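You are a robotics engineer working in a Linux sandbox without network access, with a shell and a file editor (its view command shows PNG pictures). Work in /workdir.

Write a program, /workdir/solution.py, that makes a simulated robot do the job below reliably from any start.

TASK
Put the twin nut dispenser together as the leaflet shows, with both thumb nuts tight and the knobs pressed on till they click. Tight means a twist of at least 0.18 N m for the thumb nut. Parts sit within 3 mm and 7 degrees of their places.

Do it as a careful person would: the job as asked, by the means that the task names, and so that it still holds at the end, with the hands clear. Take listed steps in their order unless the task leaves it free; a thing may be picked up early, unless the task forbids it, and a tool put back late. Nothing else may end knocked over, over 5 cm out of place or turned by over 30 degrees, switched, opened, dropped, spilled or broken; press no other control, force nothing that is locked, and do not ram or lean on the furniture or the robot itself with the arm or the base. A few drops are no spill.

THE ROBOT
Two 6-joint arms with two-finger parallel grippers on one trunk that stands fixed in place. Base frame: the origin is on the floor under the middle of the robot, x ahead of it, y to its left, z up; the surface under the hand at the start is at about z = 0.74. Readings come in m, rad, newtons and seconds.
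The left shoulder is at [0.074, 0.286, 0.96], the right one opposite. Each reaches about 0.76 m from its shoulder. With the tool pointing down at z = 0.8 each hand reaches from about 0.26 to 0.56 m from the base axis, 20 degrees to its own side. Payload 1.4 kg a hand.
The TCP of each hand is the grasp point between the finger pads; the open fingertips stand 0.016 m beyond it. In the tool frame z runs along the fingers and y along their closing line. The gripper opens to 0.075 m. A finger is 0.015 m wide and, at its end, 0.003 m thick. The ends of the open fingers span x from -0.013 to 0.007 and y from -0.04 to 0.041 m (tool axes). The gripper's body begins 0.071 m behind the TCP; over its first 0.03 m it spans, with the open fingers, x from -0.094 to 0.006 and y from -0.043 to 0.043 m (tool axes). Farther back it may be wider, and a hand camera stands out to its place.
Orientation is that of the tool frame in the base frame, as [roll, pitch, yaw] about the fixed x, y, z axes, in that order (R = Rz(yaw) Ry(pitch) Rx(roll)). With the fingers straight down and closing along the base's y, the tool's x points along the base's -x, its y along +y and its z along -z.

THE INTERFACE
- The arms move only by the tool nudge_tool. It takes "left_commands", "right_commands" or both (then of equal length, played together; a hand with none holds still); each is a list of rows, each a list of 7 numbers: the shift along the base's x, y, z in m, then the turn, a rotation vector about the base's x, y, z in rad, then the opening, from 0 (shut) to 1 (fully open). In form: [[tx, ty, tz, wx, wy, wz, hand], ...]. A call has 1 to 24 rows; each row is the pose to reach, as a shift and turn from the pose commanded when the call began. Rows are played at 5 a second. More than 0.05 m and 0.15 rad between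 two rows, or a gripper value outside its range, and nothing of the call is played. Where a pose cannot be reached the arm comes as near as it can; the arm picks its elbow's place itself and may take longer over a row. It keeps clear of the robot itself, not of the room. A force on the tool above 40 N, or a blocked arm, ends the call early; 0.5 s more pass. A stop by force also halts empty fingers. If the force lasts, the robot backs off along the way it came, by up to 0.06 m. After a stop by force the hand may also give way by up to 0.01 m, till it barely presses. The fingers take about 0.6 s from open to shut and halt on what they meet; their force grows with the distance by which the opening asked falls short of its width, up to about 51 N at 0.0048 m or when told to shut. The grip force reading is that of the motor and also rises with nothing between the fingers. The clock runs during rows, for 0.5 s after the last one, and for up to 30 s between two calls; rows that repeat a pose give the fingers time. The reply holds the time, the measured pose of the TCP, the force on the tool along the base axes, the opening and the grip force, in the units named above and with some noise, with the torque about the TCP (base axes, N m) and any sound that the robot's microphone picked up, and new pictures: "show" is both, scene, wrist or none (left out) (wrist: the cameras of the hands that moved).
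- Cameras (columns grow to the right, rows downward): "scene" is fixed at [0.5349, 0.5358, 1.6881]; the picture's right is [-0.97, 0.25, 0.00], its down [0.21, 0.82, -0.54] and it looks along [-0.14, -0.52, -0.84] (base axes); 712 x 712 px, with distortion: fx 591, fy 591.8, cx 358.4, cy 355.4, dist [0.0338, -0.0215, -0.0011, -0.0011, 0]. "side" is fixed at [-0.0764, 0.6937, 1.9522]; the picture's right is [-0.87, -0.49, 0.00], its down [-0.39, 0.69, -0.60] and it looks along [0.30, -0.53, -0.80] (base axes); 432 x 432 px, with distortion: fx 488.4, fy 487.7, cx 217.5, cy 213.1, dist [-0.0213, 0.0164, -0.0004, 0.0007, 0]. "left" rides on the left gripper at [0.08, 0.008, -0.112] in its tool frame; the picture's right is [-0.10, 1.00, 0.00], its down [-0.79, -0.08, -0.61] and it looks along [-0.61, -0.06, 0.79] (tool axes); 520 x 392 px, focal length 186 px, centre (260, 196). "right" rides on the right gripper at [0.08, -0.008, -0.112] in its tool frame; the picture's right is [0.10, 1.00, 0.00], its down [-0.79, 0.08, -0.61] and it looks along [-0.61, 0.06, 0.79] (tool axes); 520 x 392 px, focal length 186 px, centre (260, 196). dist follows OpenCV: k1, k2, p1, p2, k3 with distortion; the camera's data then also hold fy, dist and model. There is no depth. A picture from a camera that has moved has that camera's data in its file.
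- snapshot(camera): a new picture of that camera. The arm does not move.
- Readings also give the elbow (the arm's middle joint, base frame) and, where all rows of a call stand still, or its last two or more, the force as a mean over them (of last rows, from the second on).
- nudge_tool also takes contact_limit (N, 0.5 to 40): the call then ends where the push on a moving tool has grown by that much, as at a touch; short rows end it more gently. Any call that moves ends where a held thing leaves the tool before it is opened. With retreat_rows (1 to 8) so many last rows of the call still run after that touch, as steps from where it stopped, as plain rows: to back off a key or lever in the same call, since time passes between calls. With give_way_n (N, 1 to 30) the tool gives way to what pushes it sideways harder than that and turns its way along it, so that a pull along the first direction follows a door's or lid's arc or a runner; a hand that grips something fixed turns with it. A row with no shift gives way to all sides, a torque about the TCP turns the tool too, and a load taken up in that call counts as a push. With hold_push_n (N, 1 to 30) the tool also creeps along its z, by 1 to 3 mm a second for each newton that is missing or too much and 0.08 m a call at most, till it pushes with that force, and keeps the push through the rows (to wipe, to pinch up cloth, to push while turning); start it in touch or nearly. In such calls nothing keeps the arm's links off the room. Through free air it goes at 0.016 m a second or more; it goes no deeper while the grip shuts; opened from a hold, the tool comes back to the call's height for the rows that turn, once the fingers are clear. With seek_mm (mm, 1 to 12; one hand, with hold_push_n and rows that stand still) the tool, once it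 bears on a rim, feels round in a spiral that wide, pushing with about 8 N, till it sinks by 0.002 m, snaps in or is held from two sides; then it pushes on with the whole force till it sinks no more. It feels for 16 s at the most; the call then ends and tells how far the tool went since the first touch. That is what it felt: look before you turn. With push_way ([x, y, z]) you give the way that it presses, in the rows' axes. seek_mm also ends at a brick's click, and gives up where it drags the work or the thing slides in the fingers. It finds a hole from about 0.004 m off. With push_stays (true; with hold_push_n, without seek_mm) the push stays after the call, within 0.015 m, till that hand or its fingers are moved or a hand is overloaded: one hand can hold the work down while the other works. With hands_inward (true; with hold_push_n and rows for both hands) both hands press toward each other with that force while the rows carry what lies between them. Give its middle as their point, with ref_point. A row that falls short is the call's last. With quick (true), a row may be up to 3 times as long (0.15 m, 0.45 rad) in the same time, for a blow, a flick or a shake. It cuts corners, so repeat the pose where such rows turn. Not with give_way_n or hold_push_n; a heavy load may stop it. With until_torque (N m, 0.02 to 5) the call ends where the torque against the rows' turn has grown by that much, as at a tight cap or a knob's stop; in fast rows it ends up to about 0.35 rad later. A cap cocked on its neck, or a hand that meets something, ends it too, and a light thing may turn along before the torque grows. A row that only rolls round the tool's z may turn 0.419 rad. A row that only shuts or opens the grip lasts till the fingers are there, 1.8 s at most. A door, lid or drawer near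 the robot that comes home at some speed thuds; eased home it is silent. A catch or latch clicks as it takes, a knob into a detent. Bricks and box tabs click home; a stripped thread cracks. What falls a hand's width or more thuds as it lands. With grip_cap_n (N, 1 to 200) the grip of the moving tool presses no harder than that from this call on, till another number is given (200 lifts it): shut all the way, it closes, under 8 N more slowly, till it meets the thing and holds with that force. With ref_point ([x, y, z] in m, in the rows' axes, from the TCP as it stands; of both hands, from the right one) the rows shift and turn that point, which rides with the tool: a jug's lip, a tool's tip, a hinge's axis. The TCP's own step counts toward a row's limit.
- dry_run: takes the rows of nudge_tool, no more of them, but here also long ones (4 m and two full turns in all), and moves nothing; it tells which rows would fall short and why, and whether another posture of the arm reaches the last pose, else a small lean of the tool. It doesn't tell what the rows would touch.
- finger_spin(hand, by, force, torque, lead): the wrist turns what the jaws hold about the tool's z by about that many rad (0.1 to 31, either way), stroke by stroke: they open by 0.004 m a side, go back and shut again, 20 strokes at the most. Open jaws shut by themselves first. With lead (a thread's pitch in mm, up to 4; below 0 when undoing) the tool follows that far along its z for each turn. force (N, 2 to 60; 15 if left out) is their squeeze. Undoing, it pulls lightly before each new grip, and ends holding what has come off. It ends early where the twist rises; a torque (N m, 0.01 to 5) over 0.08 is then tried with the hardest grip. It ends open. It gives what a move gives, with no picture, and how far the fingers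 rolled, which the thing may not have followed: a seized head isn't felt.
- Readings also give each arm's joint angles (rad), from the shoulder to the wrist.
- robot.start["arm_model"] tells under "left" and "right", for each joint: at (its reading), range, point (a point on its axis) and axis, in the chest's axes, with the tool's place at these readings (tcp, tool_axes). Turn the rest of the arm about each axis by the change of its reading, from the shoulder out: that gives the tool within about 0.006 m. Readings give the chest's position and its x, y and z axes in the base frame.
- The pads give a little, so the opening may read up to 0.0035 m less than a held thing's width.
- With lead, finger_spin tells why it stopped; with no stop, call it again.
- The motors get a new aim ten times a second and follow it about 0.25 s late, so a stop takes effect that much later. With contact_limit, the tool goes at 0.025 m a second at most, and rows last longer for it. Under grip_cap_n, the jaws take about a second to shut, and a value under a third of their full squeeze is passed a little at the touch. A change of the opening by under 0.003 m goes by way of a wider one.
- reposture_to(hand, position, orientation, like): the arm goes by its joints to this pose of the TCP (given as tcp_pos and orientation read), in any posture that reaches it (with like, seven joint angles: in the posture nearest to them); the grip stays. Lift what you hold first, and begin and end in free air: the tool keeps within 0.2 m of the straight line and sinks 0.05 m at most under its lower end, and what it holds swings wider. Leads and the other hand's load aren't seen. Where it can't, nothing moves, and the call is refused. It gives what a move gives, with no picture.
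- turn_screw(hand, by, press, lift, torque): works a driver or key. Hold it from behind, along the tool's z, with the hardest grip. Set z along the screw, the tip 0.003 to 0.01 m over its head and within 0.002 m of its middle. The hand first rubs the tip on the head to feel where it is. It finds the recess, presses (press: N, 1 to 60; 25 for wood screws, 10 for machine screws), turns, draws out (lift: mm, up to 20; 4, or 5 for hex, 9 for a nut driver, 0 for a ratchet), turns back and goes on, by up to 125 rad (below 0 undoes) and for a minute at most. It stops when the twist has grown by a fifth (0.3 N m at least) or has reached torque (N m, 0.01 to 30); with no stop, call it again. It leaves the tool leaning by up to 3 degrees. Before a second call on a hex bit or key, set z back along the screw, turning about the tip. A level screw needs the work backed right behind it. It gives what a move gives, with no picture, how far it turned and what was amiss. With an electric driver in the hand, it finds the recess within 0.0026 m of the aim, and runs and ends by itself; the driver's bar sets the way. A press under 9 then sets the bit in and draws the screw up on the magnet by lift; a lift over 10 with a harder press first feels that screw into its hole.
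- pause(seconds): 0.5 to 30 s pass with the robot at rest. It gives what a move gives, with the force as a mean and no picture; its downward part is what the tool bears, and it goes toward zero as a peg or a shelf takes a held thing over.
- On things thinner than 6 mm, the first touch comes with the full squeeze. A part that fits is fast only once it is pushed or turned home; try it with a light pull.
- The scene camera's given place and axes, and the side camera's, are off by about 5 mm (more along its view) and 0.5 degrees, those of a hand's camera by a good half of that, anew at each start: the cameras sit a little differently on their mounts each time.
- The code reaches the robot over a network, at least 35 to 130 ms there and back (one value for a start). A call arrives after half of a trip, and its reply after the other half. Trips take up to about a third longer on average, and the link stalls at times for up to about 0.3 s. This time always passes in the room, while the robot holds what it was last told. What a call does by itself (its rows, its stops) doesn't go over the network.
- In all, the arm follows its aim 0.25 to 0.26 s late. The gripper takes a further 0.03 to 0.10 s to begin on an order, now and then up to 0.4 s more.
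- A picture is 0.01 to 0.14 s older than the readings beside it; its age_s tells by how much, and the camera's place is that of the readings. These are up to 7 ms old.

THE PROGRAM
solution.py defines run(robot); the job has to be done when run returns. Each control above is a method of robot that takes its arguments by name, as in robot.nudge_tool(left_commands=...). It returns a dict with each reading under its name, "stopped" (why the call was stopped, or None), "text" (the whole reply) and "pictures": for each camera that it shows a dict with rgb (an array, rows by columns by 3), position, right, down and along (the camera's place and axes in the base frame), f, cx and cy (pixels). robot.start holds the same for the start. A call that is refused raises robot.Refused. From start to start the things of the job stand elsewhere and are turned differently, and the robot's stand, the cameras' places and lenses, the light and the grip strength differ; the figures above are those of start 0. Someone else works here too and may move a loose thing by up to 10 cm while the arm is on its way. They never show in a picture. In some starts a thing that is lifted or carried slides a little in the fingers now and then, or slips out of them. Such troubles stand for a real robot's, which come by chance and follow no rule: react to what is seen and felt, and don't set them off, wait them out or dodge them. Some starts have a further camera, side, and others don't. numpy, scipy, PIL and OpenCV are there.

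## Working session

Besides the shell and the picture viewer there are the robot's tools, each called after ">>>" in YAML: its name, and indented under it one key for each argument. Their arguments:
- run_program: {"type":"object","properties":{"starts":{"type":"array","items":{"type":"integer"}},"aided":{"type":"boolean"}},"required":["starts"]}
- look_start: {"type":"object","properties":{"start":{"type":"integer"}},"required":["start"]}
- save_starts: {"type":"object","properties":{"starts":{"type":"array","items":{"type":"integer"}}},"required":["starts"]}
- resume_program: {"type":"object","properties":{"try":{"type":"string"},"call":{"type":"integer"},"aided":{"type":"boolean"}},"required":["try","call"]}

Start 0 reads:
time_s: 0.0
left_tcp_pos: [0.2704, 0.0365, 0.9722]
left_orientation: [-3.142, 0.009, 3.126]
left_wrist_force: [-0.5, 0.2, -0.3]
left_moment: [0.01, -0.01, -0.01]
left_width: 0.0749
left_grasp_force: 0.1
left_joint angles: [0.806, 0.361, 0.0, 1.428, 1.347, 1.576, 0.792]
left_elbow: [0.1379, 0.2181, 1.207]
right_tcp_pos: [0.3061, -0.3309, 0.9703]
right_orientation: [-3.129, 0.0, -3.124]
right_wrist_force: [-0.3, -0.1, -0.9]
right_moment: [-0.01, -0.01, 0.03]
right_width: 0.0749
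right_grasp_force: 0.0
right_joint angles: [-0.096, 0.075, 0.0, 1.785, 1.279, 1.583, -0.113]
right_elbow: [0.1, -0.3039, 1.223]
chest position: [-0.0001, -0.0002, 0.9599]
chest axes: [[1.0, -0.0004, 0.0], [0.0004, 1.0, 0.0], [0.0, 0.0, 1.0]]
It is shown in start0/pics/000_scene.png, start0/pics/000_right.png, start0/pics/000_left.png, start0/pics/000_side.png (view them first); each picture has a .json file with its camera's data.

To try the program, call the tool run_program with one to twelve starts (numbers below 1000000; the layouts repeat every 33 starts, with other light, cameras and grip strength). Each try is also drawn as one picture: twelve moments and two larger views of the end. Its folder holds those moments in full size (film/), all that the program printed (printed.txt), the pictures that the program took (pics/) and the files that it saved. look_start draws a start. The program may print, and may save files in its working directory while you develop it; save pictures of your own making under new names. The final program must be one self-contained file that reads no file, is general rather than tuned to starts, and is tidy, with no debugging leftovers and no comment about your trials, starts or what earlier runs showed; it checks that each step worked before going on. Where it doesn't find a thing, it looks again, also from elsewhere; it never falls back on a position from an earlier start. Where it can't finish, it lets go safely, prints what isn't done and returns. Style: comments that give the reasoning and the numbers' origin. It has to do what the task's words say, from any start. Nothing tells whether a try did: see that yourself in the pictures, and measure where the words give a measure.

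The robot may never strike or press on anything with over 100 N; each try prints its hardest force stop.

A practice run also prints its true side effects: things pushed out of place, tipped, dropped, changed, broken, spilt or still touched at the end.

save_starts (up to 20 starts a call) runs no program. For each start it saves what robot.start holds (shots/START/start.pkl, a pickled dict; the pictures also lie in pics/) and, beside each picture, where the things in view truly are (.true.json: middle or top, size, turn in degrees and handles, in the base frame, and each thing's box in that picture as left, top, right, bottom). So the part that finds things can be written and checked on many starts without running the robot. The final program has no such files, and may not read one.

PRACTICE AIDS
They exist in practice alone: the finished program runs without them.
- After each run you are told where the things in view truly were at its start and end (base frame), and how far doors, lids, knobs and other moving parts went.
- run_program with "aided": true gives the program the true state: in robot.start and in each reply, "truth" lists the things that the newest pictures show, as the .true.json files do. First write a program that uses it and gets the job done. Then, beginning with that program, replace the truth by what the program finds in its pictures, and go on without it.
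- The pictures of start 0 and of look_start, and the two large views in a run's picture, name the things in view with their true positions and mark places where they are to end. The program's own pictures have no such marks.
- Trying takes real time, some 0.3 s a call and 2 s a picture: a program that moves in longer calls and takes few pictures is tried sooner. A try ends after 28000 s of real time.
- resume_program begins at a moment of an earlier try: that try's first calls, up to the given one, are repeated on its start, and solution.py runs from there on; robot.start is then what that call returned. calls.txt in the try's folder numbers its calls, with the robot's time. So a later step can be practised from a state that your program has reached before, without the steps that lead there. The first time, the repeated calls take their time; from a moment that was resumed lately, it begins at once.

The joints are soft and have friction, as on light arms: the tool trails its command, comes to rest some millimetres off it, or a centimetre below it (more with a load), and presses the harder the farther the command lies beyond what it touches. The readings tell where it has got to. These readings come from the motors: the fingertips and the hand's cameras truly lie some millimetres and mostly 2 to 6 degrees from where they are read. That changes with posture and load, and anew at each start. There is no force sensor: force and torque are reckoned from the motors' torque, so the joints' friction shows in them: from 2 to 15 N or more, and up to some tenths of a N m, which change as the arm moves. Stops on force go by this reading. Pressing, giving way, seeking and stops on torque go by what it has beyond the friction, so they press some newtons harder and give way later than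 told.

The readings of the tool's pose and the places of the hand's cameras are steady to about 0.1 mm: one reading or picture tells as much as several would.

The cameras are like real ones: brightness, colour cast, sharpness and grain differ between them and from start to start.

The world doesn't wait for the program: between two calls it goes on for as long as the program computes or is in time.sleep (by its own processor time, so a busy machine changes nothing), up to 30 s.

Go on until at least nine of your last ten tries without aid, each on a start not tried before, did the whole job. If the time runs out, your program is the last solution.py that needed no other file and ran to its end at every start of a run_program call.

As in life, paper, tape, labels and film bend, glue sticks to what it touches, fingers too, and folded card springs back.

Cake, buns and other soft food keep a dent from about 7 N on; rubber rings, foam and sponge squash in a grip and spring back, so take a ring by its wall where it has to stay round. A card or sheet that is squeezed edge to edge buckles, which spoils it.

```bash
cd /workdir; ls -laR . | head -60; cat start0/pics/*.json
```

```text
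.:
total 16
drwxr-xr-x  4 agent agent 4096 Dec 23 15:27 .
drwxr-xr-x 22 root  root  4096 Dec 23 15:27 ..
drwxr-xr-x  2 agent agent 4096 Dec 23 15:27 pics
drwxr-xr-x  3 agent agent 4096 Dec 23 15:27 start0

./pics:
total 8
drwxr-xr-x 2 agent agent 4096 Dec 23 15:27 .
drwxr-xr-x 4 agent agent 4096 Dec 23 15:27 ..

./start0:
total 12
drwxr-xr-x 3 agent agent 4096 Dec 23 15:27 .
drwxr-xr-x 4 agent agent 4096 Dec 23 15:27 ..
drwxr-xr-x 2 agent agent 4096 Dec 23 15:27 pics

./start0/pics:
total 1516
drwxr-xr-x 2 agent agent   4096 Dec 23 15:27 .
drwxr-xr-x 3 agent agent   4096 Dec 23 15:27 ..
-rw-r--r-- 1 agent agent    200 Jan  1  1970 000_left.json
-rw-r--r-- 1 agent agent 267221 Jan  1  1970 000_left.png
-rw-r--r-- 1 agent agent    199 Jan  1  1970 000_right.json
-rw-r--r-- 1 agent agent 331043 Jan  1  1970 000_right.png
-rw-r--r-- 1 agent agent    277 Jan  1  1970 000_scene.json
-rw-r--r-- 1 agent agent 621100 Jan  1  1970 000_scene.png
-rw-r--r-- 1 agent agent    279 Jan  1  1970 000_side.json
-rw-r--r-- 1 agent agent 299594 Jan  1  1970 000_side.png
{"position": [0.1891, 0.0461, 1.0824], "right": [0.1134, 0.9936, -0.0011], "down": [0.7819, -0.0886, 0.6172], "along": [0.6131, -0.0708, -0.7869], "f": 185.9, "cx": 260.0, "cy": 196.0, "age_s": 0.118}{"position": [0.2263, -0.3386, 1.0817], "right": [-0.1138, 0.9934, -0.013], "down": [0.7874, 0.0982, 0.6086], "along": [0.6058, 0.0589, -0.7935], "f": 185.9, "cx": 260.0, "cy": 196.0, "age_s": 0.096}{"position": [0.5349, 0.5358, 1.6881], "right": [-0.9679, 0.2514, 0.0], "down": [0.2121, 0.8166, -0.5369], "along": [-0.135, -0.5196, -0.8437], "f": 591.0, "cx": 358.4, "cy": 355.4, "fy": 591.8, "dist": [0.0338, -0.0215, -0.0011, -0.0011, 0], "model": "radial", "age_s": 0.121}{"position": [-0.0764, 0.6937, 1.9522], "right": [-0.8692,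 -0.4944, 0.0], "down": [-0.3938, 0.6924, -0.6046], "along": [0.2989, -0.5255, -0.7966], "f": 488.4, "cx": 217.5, "cy": 213.1, "fy": 487.7, "dist": [-0.0213, 0.0164, -0.0004, 0.0007, 0], "model": "radial", "age_s": 0.116}
```

View /workdir/start0/pics/000_scene.png

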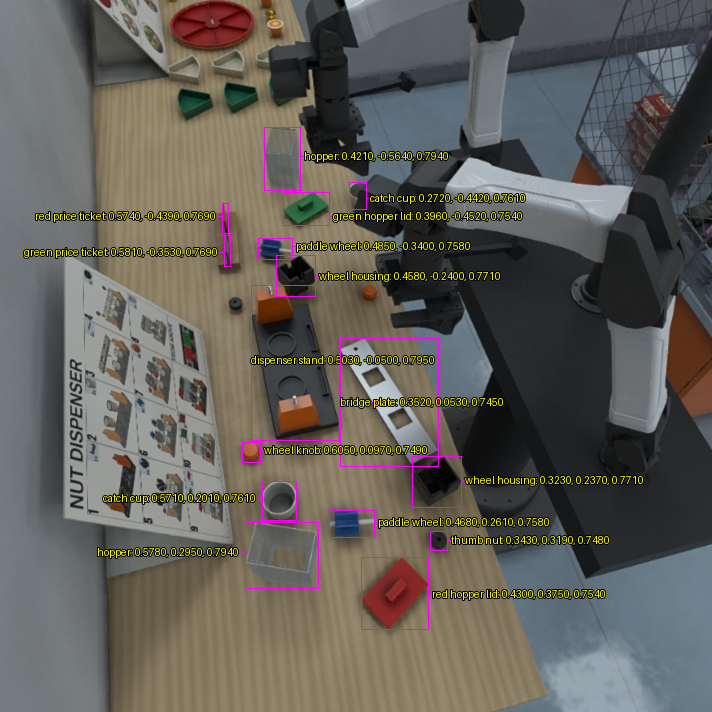

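View /workdir/start0/pics/000_right.png

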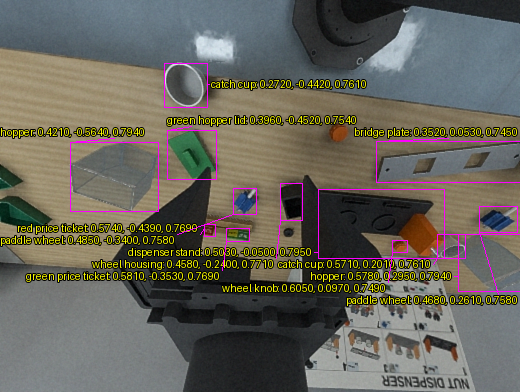

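View /workdir/start0/pics/000_left.png

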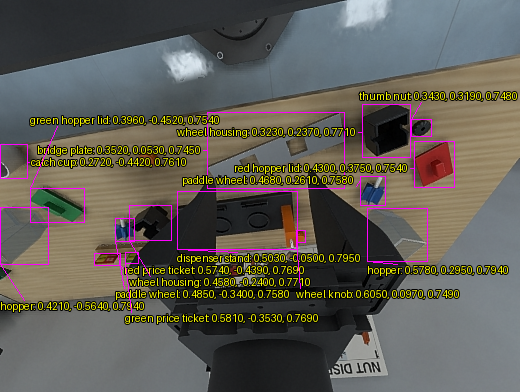

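View /workdir/start0/pics/000_side.png

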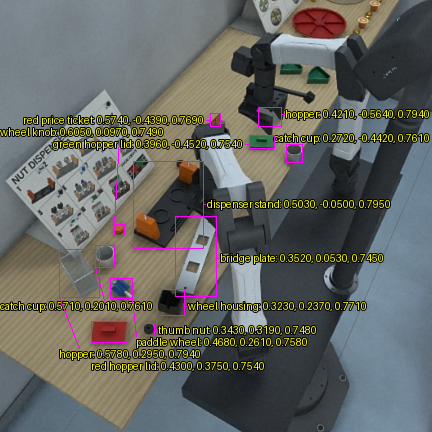

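>>> save_starts:
  starts: [0,1,2,3,4,5,6,7,8,9,10,11,12,13,14,15,16,17,18,19]

```text
shots/0: start.pkl, pics/000_scene.true.json, pics/000_right.true.json, pics/000_left.true.json, pics/000_side.true.json
shots/1: start.pkl, pics/000_scene.true.json, pics/000_right.true.json, pics/000_left.true.json, pics/000_side.true.json
shots/2: start.pkl, pics/000_scene.true.json, pics/000_right.true.json, pics/000_left.true.json, pics/000_side.true.json
shots/3: start.pkl, pics/000_scene.true.json, pics/000_right.true.json, pics/000_left.true.json, pics/000_side.true.json
shots/4: start.pkl, pics/000_scene.true.json, pics/000_right.true.json, pics/000_left.true.json, pics/000_side.true.json
shots/5: start.pkl, pics/000_scene.true.json, pics/000_right.true.json, pics/000_left.true.json, pics/000_side.true.json
shots/6: start.pkl, pics/000_scene.true.json, pics/000_right.true.json, pics/000_left.true.json, pics/000_side.true.json
shots/7: start.pkl, pics/000_scene.true.json, pics/000_right.true.json, pics/000_left.true.json, pics/000_side.true.json
shots/8: start.pkl, pics/000_scene.true.json, pics/000_right.true.json, pics/000_left.true.json, pics/000_side.true.json
shots/9: start.pkl, pics/000_scene.true.json, pics/000_right.true.json, pics/000_left.true.json, pics/000_side.true.json
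shots/10: start.pkl, pics/000_scene.true.json, pics/000_right.true.json, pics/000_left.true.json, pics/000_side.true.json
shots/11: start.pkl, pics/000_scene.true.json, pics/000_right.true.json, pics/000_left.true.json, pics/000_side.true.json
shots/12: start.pkl, pics/000_scene.true.json, pics/000_right.true.json, pics/000_left.true.json, pics/000_side.true.json
shots/13: start.pkl, pics/000_scene.true.json, pics/000_right.true.json, pics/000_left.true.json, pics/000_side.true.json
shots/14: start.pkl, pics/000_scene.true.json, pics/000_right.true.json, pics/000_left.true.json, pics/000_side.true.json
shots/15: start.pkl, pics/000_scene.true.json, pics/000_right.true.json, pics/000_left.true.json, pics/000_side.true.json
shots/16: start.pkl, pics/000_scene.true.json, pics/000_right.true.json, pics/000_left.true.json, pics/000_side.true.json
shots/17: start.pkl, pics/000_scene.true.json, pics/000_right.true.json, pics/000_left.true.json, pics/000_side.true.json
shots/18: start.pkl, pics/000_scene.true.json, pics/000_right.true.json, pics/000_left.true.json, pics/000_side.true.json
shots/19: start.pkl, pics/000_scene.true.json, pics/000_right.true.json, pics/000_left.true.json, pics/000_side.true.json
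```

```bash
cd /workdir; nproc; free -g; python3 -c "import numpy, scipy, cv2, PIL, sys; print(sys.version, numpy.__version__, scipy.__version__, cv2.__version__, PIL.__version__)"; pip list 2>/dev/null; which gcc g++ cc
```

```text
2
               total        used        free      shared  buff/cache   available
Mem:               3           0           3           0           0           3
Swap:              0           0           0
3.13.15 (main, Aug  5 2026, 12:25:43) [GCC 15.3.0] 2.3.5 1.16.1 4.12.0 12.3.0which: no gcc in (/usr/local/sbin:/usr/local/bin:/usr/sbin:/usr/bin:/sbin:/bin)
which: no g++ in (/usr/local/sbin:/usr/local/bin:/usr/sbin:/usr/bin:/sbin:/bin)
which: no cc in (/usr/local/sbin:/usr/local/bin:/usr/sbin:/usr/bin:/sbin:/bin)
```

```bash
cd /workdir; ls shots/0 shots/0/pics; python3 - <<'E'
import pickle, json
d=pickle.load(open('shots/0/start.pkl','rb'))
for k,v in d.items():
    if k=='pictures':
        for c,p in v.items():
            print(c,{a:(b if a!='rgb' else b.shape) for a,b in p.items()})
    else: print(k,v)
E
cat shots/0/pics/000_scene.true.json
```

```text
shots/0:
pics
start.pkl

shots/0/pics:
000_left.json
000_left.png
000_left.true.json
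000_right.json
000_right.png
000_right.true.json
000_scene.json
000_scene.png
000_scene.true.json
000_side.json
000_side.png
000_side.true.json
stopped None
text time_s: 0.0
left_tcp_pos: [0.2704, 0.0365, 0.9722]
left_orientation: [-3.142, 0.009, 3.126]
left_wrist_force: [-0.5, 0.2, -0.3]
left_moment: [0.01, -0.01, -0.01]
left_width: 0.0749
left_grasp_force: 0.1
left_joint angles: [0.806, 0.361, 0.0, 1.428, 1.347, 1.576, 0.792]
left_elbow: [0.1379, 0.2181, 1.207]
right_tcp_pos: [0.3061, -0.3309, 0.9703]
right_orientation: [-3.129, 0.0, -3.124]
right_wrist_force: [-0.3, -0.1, -0.9]
right_moment: [-0.01, -0.01, 0.03]
right_width: 0.0749
right_grasp_force: 0.0
right_joint angles: [-0.096, 0.075, 0.0, 1.785, 1.279, 1.583, -0.113]
right_elbow: [0.1, -0.3039, 1.223]
chest position: [-0.0001, -0.0002, 0.9599]
chest axes: [[1.0, -0.0004, 0.0], [0.0004, 1.0, 0.0], [0.0, 0.0, 1.0]]
time_s 0.0
left_tcp_pos [0.2704, 0.0365, 0.9722]
left_orientation [-3.142, 0.009, 3.126]
left_wrist_force [-0.5, 0.2, -0.3]
left_moment [0.01, -0.01, -0.01]
left_width 0.0749
left_grasp_force 0.1
left_joint angles [0.806, 0.361, 0.0, 1.428, 1.347, 1.576, 0.792]
left_elbow [0.1379, 0.2181, 1.207]
right_tcp_pos [0.3061, -0.3309, 0.9703]
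right_orientation [-3.129, 0.0, -3.124]
right_wrist_force [-0.3, -0.1, -0.9]
right_moment [-0.01, -0.01, 0.03]
right_width 0.0749
right_grasp_force 0.0
right_joint angles [-0.096, 0.075, 0.0, 1.785, 1.279, 1.583, -0.113]
right_elbow [0.1, -0.3039, 1.223]
chest position [-0.0001, -0.0002, 0.9599]
chest axes [[1.0, -0.0004, 0.0], [0.0004, 1.0, 0.0], [0.0, 0.0, 1.0]]
scene {'position': array([0.5349, 0.5358, 1.6881]), 'right': array([-0.9679,  0.2514,  0.    ]), 'down': array([ 0.2121,  0.8166, -0.5369]), 'along': array([-0.135 , -0.5196, -0.8437]), 'f': 591.0, 'cx': 358.4, 'cy': 355.4, 'fy': 591.8, 'dist': array([ 0.0338, -0.0215, -0.0011, -0.0011,  0.    ]), 'model': 'radial', 'age_s': 0.121, 'rgb': (712, 712, 3)}
right {'position': array([ 0.2263, -0.3386,  1.0817]), 'right': array([-0.1138,  0.9934, -0.013 ]), 'down': array([0.7874, 0.0982, 0.6086]), 'along': array([ 0.6058,  0.0589, -0.7935]), 'f': 185.9, 'cx': 260.0, 'cy': 196.0, 'age_s': 0.096, 'rgb': (392, 520, 3)}
left {'position': array([0.1891, 0.0461, 1.0824]), 'right': array([ 0.1134,  0.9936, -0.0011]), 'down': array([ 0.7819, -0.0886,  0.6172]), 'along': array([ 0.6131, -0.0708, -0.7869]), 'f': 185.9, 'cx': 260.0, 'cy': 196.0, 'age_s': 0.118, 'rgb': (392, 520, 3)}
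side {'position': array([-0.0764,  0.6937,  1.9522]), 'right': array([-0.8692, -0.4944,  0.    ]), 'down': array([-0.3938,  0.6924, -0.6046]), 'along': array([ 0.2989, -0.5255, -0.7966]), 'f': 488.4, 'cx': 217.5, 'cy': 213.1, 'fy': 487.7, 'dist': array([-0.0213,  0.0164, -0.0004,  0.0007,  0.    ]), 'model': 'radial', 'age_s': 0.116, 'rgb': (432, 432, 3)}
arm_model {'left': {'at': [0.80704, 0.36041, 0.0, 1.42768, 1.34739, 1.57656, 0.79255], 'range': [[-2.58309, 3.01942], [-1.53589, 2.05949], [0.0, 0.0], [0.03491, 3.05433], [-1.53589, 1.53589], [0.03491, 3.10669], [-2.05949, 2.05949]], 'point': [[0.06, 0.3, -0.0409], [0.0738, 0.2855, 0.0], [0.0738, 0.2855, 0.0], [0.1382, 0.2183, 0.247], [0.3126, 0.0362, 0.2528], [0.3403, 0.0073, 0.1791], [0.3132, 0.0358, 0.1435]], 'axis': [[0.0, 0.0, -1.0], [0.7223, 0.6916, 0.0], [0.0, 0.0, 0.0], [0.7223, 0.6916, 0.0], [0.7223, 0.6916, 0.0], [0.6916, -0.7222, 0.0061], [-0.0083, 0.0005, 1.0]], 'slides': [False, False, False, False, False, False, False], 'tcp': [0.2703, 0.0364, 0.0122], 'tool_axes': [[-0.9999, 0.0144, -0.0083], [0.0144, 0.9999, -0.0004], [0.0083, -0.0005, -1.0]]}, 'right': {'at': [-0.09564, 0.07522, 0.0, 1.786, 1.27985, 1.58284, -0.11362], 'range': [[-2.58309, 3.01942], [-1.53589, 2.05949], [0.0, 0.0], [0.03491, 3.05433], [-1.53589, 1.53589], [0.03491, 3.10669], [-2.05949, 2.05949]], 'point': [[0.06, -0.3, -0.0409], [0.0799, -0.3019, 0.0], [0.0799, -0.3019, 0.0], [0.0997, -0.3038, 0.2633], [0.3504, -0.3278, 0.2506], [0.3898, -0.3316, 0.1766], [0.3504, -0.3283, 0.1413]], 'axis': [[0.0, 0.0, 1.0], [0.0954, 0.9954, 0.0], [0.0, 0.0, 0.0], [0.0954, 0.9954, 0.0], [0.0954, 0.9954, 0.0], [-0.9954, 0.0954, -0.0005], [-0.0007, -0.0121, -0.9999]], 'slides': [False, False, False, False, False, False, False], 'tcp': [0.3064, -0.3306, 0.0103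], 'tool_axes': [[-0.9998, -0.018, 0.0009], [-0.018, 0.9998, -0.012], [-0.0007, -0.0121, -0.9999]]}}
{"time_s": 0.0, "things": [{"name": "dispenser stand", "centre": [0.503, -0.05, 0.795], "size": [0.27, 0.113, 0.11], "yaw": -90.0, "tilt": 0, "foot_top_z": [0.74, 0.85], "box": [251, 285, 339, 440]}, {"name": "bridge plate", "centre": [0.352, 0.053, 0.745], "size": [0.262, 0.054, 0.01], "yaw": -76.0, "tilt": 0, "foot_top_z": [0.74, 0.75], "box": [340, 338, 438, 466]}, {"name": "catch cup", "centre": [0.571, 0.201, 0.761], "size": [0.054, 0.054, 0.042], "yaw": 22.0, "tilt": 0, "foot_top_z": [0.74, 0.782], "box": [262, 481, 296, 520]}, {"name": "wheel housing", "centre": [0.323, 0.237, 0.771], "size": [0.058, 0.048, 0.063], "yaw": -164.0, "tilt": 0, "foot_top_z": [0.74, 0.803], "box": [412, 456, 461, 507]}, {"name": "paddle wheel", "centre": [0.468, 0.261, 0.758], "size": [0.04, 0.036, 0.072], "yaw": -100.0, "tilt": 90, "foot_top_z": [0.74, 0.776], "box": [329, 510, 374, 537]}, {"name": "hopper", "centre": [0.578, 0.295, 0.794], "size": [0.086, 0.055, 0.108], "yaw": 157.0, "tilt": 0, "foot_top_z": [0.74, 0.848], "box": [245, 522, 318, 588]}, {"name": "red hopper lid", "centre": [0.43, 0.375, 0.754], "size": [0.088, 0.057, 0.028], "yaw": 30.0, "tilt": 0, "foot_top_z": [0.74, 0.768], "box": [361, 557, 428, 629]}, {"name": "red price ticket", "centre": [0.574, -0.439, 0.769], "size": [0.054, 0.004, 0.042], "yaw": -95.0, "tilt": 0, "foot_top_z": [0.748, 0.79], "box": [222, 203, 228, 235]}, {"name": "catch cup", "centre": [0.272, -0.442, 0.761], "size": [0.054, 0.054, 0.042], "yaw": -170.0, "tilt": 0, "foot_top_z": [0.74, 0.782], "box": [349, 182, 366, 209]}, {"name": "wheel housing", "centre": [0.458, -0.24, 0.771], "size": [0.058, 0.048, 0.063], "yaw": 22.0, "tilt": 0, "foot_top_z":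 [0.74, 0.803], "box": [276, 255, 315, 296]}, {"name": "paddle wheel", "centre": [0.485, -0.34, 0.758], "size": [0.04, 0.036, 0.072], "yaw": -117.0, "tilt": 90, "foot_top_z": [0.74, 0.776], "box": [258, 238, 292, 259]}, {"name": "hopper", "centre": [0.421, -0.564, 0.794], "size": [0.086, 0.055, 0.108], "yaw": 69.0, "tilt": 0, "foot_top_z": [0.74, 0.848], "box": [264, 127, 300, 190]}, {"name": "green hopper lid", "centre": [0.396, -0.452, 0.754], "size": [0.088, 0.057, 0.028], "yaw": 27.0, "tilt": 0, "foot_top_z": [0.74, 0.768], "box": [283, 192, 329, 225]}, {"name": "green price ticket", "centre": [0.581, -0.353, 0.769], "size": [0.054, 0.004, 0.042], "yaw": -95.0, "tilt": 0, "foot_top_z": [0.748, 0.79], "box": [224, 233, 230, 266]}, {"name": "thumb nut", "centre": [0.343, 0.319, 0.748], "size": [0.026, 0.026, 0.016], "yaw": -62.0, "tilt": 0, "foot_top_z": [0.74, 0.756], "box": [430, 531, 447, 550]}, {"name": "wheel knob", "centre": [0.605, 0.097, 0.749], "size": [0.03, 0.03, 0.018], "yaw": 66.0, "tilt": 0, "foot_top_z": [0.74, 0.758], "box": [242, 442, 260, 462]}]}
```

>>> save_starts:
  starts: [20,21,22,23,24,25,26,27,28,29,30,31,32]

```text
shots/20: start.pkl, pics/000_scene.true.json, pics/000_right.true.json, pics/000_left.true.json, pics/000_side.true.json
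shots/21: start.pkl, pics/000_scene.true.json, pics/000_right.true.json, pics/000_left.true.json, pics/000_side.true.json
shots/22: start.pkl, pics/000_scene.true.json, pics/000_right.true.json, pics/000_left.true.json, pics/000_side.true.json
shots/23: start.pkl, pics/000_scene.true.json, pics/000_right.true.json, pics/000_left.true.json, pics/000_side.true.json
shots/24: start.pkl, pics/000_scene.true.json, pics/000_right.true.json, pics/000_left.true.json, pics/000_side.true.json
shots/25: start.pkl, pics/000_scene.true.json, pics/000_right.true.json, pics/000_left.true.json, pics/000_side.true.json
shots/26: start.pkl, pics/000_scene.true.json, pics/000_right.true.json, pics/000_left.true.json, pics/000_side.true.json
shots/27: start.pkl, pics/000_scene.true.json, pics/000_right.true.json, pics/000_left.true.json, pics/000_side.true.json
shots/28: start.pkl, pics/000_scene.true.json, pics/000_right.true.json, pics/000_left.true.json, pics/000_side.true.json
shots/29: start.pkl, pics/000_scene.true.json, pics/000_right.true.json, pics/000_left.true.json, pics/000_side.true.json
shots/30: start.pkl, pics/000_scene.true.json, pics/000_right.true.json, pics/000_left.true.json, pics/000_side.true.json
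shots/31: start.pkl, pics/000_scene.true.json, pics/000_right.true.json, pics/000_left.true.json, pics/000_side.true.json
shots/32: start.pkl, pics/000_scene.true.json, pics/000_right.true.json, pics/000_left.true.json, pics/000_side.true.json
```

```bash
cd /workdir; mkdir -p dev v; cat > dev/mont.py <<'E'
import pickle, numpy as np, cv2, sys
def load(s): return pickle.load(open(f'/workdir/shots/{s}/start.pkl','rb'))
if __name__=='__main__':
    for b in range(0,33,6):
        ims=[]
        for s in range(b,min(b+6,33)):
            im=load(s)['pictures']['scene']['rgb']
            im=cv2.resize(im,(640,640),interpolation=cv2.INTER_AREA).copy()
            cv2.putText(im,str(s),(10,30),0,1,(255,255,0),2)
            ims.append(im)
        while len(ims)<6: ims.append(ims[0]*0)
        m=np.vstack([np.hstack(ims[:3]),np.hstack(ims[3:])])
        cv2.imwrite(f'/workdir/v/m{b}.png',m[...,::-1])
    for s in range(33):
        d=load(s); p=d['pictures']
        print(s,list(p),p['scene']['rgb'].shape,p['scene']['position'],p['scene']['f'],p['left']['rgb'].shape,p['left']['f'],d['left_tcp_pos'],d['right_tcp_pos'],d['chest position'])
E
python3 dev/mont.py
```

```text
0 ['scene', 'right', 'left', 'side'] (712, 712, 3) [0.5349 0.5358 1.6881] 591.0 (392, 520, 3) 185.9 [0.2704, 0.0365, 0.9722] [0.3061, -0.3309, 0.9703] [-0.0001, -0.0002, 0.9599]
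1 ['scene', 'right', 'left', 'side'] (712, 712, 3) [0.1218 0.7125 1.453 ] 778.3 (392, 520, 3) 185.9 [0.2707, 0.0333, 0.9727] [0.2937, -0.2636, 0.9701] [0.0002, -0.0002, 0.96]
2 ['scene', 'right', 'left', 'side'] (712, 712, 3) [ 0.7241 -0.628   1.6922] 516.8 (392, 520, 3) 185.9 [0.3124, 0.3593, 0.9688] [0.2824, -0.2779, 0.9695] [-0.0001, -0.0, 0.9601]
3 ['scene', 'right', 'left', 'side'] (712, 712, 3) [ 0.7052 -0.6924  1.6355] 611.0 (392, 520, 3) 185.9 [0.2701, 0.0419, 0.9732] [0.3098, -0.2483, 0.9948] [0.0001, 0.0001, 0.9598]
4 ['scene', 'right', 'left', 'side'] (712, 712, 3) [0.1971 0.8131 1.5457] 624.0 (392, 520, 3) 185.9 [0.2591, 0.0846, 1.0053] [0.2453, -0.4852, 1.0072] [-0.0, -0.0, 0.96]
5 ['scene', 'right', 'left', 'side'] (712, 712, 3) [ 0.662  -0.4783  1.719 ] 602.8 (392, 520, 3) 185.9 [0.2899, 0.4188, 0.9975] [0.306, -0.2481, 1.0178] [0.0001, -0.0002, 0.96]
6 ['scene', 'right', 'left', 'side'] (712, 712, 3) [0.5198 0.8701 1.5957] 567.7 (392, 520, 3) 185.9 [0.3014, 0.1373, 0.971] [0.3015, -0.1379, 0.9708] [-0.0001, -0.0, 0.9599]
7 ['scene', 'right', 'left', 'side'] (712, 712, 3) [ 0.4479 -1.2251  1.9068] 906.6 (392, 520, 3) 185.9 [0.2698, -0.0137, 0.9734] [0.3176, -0.3464, 1.007] [0.0001, -0.0001, 0.96]
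8 ['scene', 'right', 'left', 'side'] (712, 712, 3) [0.0739 0.5263 1.6715] 655.0 (392, 520, 3) 185.9 [0.2939, 0.4097, 0.9655] [0.2189, -0.5092, 0.9676] [-0.0, -0.0, 0.9602]
9 ['scene', 'right', 'left', 'side'] (712, 712, 3) [ 0.5782 -0.4996  1.731 ] 610.6 (392, 520, 3) 185.9 [0.317, 0.1041, 0.9705] [0.2498, -0.476, 0.9678] [0.0001, 0.0001, 0.96]
10 ['scene', 'right', 'left', 'side'] (712, 712, 3) [0.7201 0.7898 1.4633] 635.7 (392, 520, 3) 185.9 [0.2988, 0.3976, 0.969] [0.3168, -0.2382, 0.9699] [0.0, 0.0, 0.9599]
11 ['scene', 'right', 'left', 'side'] (712, 712, 3) [-0.2497  1.4779  1.8294] 942.0 (392, 520, 3) 185.9 [0.303, 0.1351, 0.9709] [0.3026, -0.1368, 1.0032] [0.0001, -0.0, 0.9601]
12 ['scene', 'right', 'left', 'side'] (712, 712, 3) [-0.0648  1.1426  2.2066] 942.0 (392, 520, 3) 185.9 [0.2762, 0.4415, 0.9918] [0.2477, -0.4808, 0.9897] [-0.0, 0.0, 0.9598]
13 ['scene', 'right', 'left', 'side'] (712, 712, 3) [0.0606 0.826  1.9917] 839.9 (392, 520, 3) 185.9 [0.2701, 0.4527, 1.0093] [0.2958, -0.1515, 1.0075] [0.0001, 0.0001, 0.96]
14 ['scene', 'right', 'left', 'side'] (712, 712, 3) [0.5149 0.5848 1.7426] 579.6 (392, 520, 3) 185.9 [0.2697, 0.0021, 0.9953] [0.3457, -0.3407, 0.9705] [0.0, 0.0, 0.9599]
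15 ['scene', 'right', 'left', 'side'] (712, 712, 3) [0.5937 0.9013 1.9618] 798.7 (392, 520, 3) 185.9 [0.2724, 0.4458, 0.9715] [0.2799, -0.1802, 1.0063] [-0.0001, 0.0001, 0.9599]
16 ['scene', 'right', 'left', 'side'] (712, 712, 3) [-0.1418  0.9996  2.1544] 942.0 (392, 520, 3) 185.9 [0.3084, 0.3755, 0.9675] [0.278, -0.2802, 1.0052] [0.0, 0.0001, 0.96]
17 ['scene', 'right', 'left', 'side'] (712, 712, 3) [ 0.736  -0.9348  1.8834] 890.3 (392, 520, 3) 185.9 [0.3142, 0.1066, 0.9718] [0.2912, -0.1624, 1.0253] [0.0001, -0.0, 0.9601]
18 ['scene', 'right', 'left', 'side'] (712, 712, 3) [0.5483 0.7505 1.4793] 645.7 (392, 520, 3) 185.9 [0.2831, 0.427, 0.9686] [0.3513, -0.2604, 0.97] [0.0001, -0.0, 0.9598]
19 ['scene', 'right', 'left', 'side'] (712, 712, 3) [-0.0554 -0.4188  1.692 ] 864.6 (392, 520, 3) 185.9 [0.166, 0.533, 0.9969] [0.3126, -0.3575, 0.9651] [0.0, -0.0, 0.9599]
20 ['scene', 'right', 'left', 'side'] (712, 712, 3) [ 0.5137 -0.7211  1.4658] 702.7 (392, 520, 3) 185.9 [0.3468, 0.2427, 0.9712] [0.3099, -0.1178, 0.9717] [-0.0, -0.0003, 0.96]
21 ['scene', 'right', 'left', 'side'] (712, 712, 3) [ 0.5758 -1.2479  1.5943] 912.6 (392, 520, 3) 185.9 [0.3007, 0.3925, 0.9686] [0.2788, -0.2823, 1.0107] [-0.0, 0.0, 0.96]
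22 ['scene', 'right', 'left', 'side'] (712, 712, 3) [ 0.6319 -0.9214  1.4281] 697.9 (392, 520, 3) 185.9 [0.2925, 0.4152, 0.9675] [0.3083, -0.2486, 0.9696] [0.0001, 0.0001, 0.96]
23 ['scene', 'right', 'left', 'side'] (712, 712, 3) [ 0.6306 -0.6622  1.6587] 575.5 (392, 520, 3) 185.9 [0.3093, 0.3722, 0.969] [0.2995, -0.2607, 1.0214] [0.0001, -0.0001, 0.96]
24 ['scene', 'right', 'left', 'side'] (712, 712, 3) [0.4693 0.7331 1.5516] 762.4 (392, 520, 3) 185.9 [0.2678, 0.0545, 0.9717] [0.2972, -0.2588, 0.9704] [0.0001, 0.0001, 0.9602]
25 ['scene', 'right', 'left', 'side'] (712, 712, 3) [ 0.6615 -0.5726  1.704 ] 622.0 (392, 520, 3) 185.9 [0.2677, 0.0552, 0.9726] [0.3396, -0.3044, 0.9713] [0.0, -0.0001, 0.9603]
26 ['scene', 'right', 'left', 'side'] (712, 712, 3) [0.5825 0.6278 1.6281] 556.8 (392, 520, 3) 185.9 [0.2723, 0.0091, 0.9723] [0.2977, -0.3039, 0.9703] [0.0, 0.0001, 0.9599]
27 ['scene', 'right', 'left', 'side'] (712, 712, 3) [0.6649 0.6679 1.6255] 634.4 (392, 520, 3) 185.9 [0.2875, 0.4224, 0.967] [0.2306, -0.4971, 1.0239] [0.0001, -0.0002, 0.9601]
28 ['scene', 'right', 'left', 'side'] (712, 712, 3) [0.5549 0.8778 1.6246] 577.1 (392, 520, 3) 185.9 [0.2397, 0.4816, 1.018] [0.2777, -0.4404, 0.9681] [0.0002, -0.0, 0.9601]
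29 ['scene', 'right', 'left', 'side'] (712, 712, 3) [0.2839 1.1007 1.5215] 600.5 (392, 520, 3) 185.9 [0.1593, 0.5373, 0.9887] [0.2679, 0.0291, 0.9712] [-0.0001, 0.0001, 0.9599]
30 ['scene', 'right', 'left', 'side'] (712, 712, 3) [0.1452 0.5041 1.7109] 643.0 (392, 520, 3) 185.9 [0.2975, 0.4063, 0.9702] [0.2138, -0.5103, 0.9701] [-0.0001, -0.0, 0.9599]
31 ['scene', 'right', 'left', 'side'] (712, 712, 3) [0.6363 0.7612 2.0134] 805.3 (392, 520, 3) 185.9 [0.2689, 0.0428, 0.9722] [0.3428, -0.2685, 0.9698] [0.0001, -0.0001, 0.9601]
32 ['scene', 'right', 'left', 'side'] (712, 712, 3) [0.0818 0.7814 1.5842] 698.0 (392, 520, 3) 185.9 [0.3025, 0.1375, 0.9905] [0.2635, -0.4652, 1.0016] [-0.0001, -0.0, 0.9601]
```

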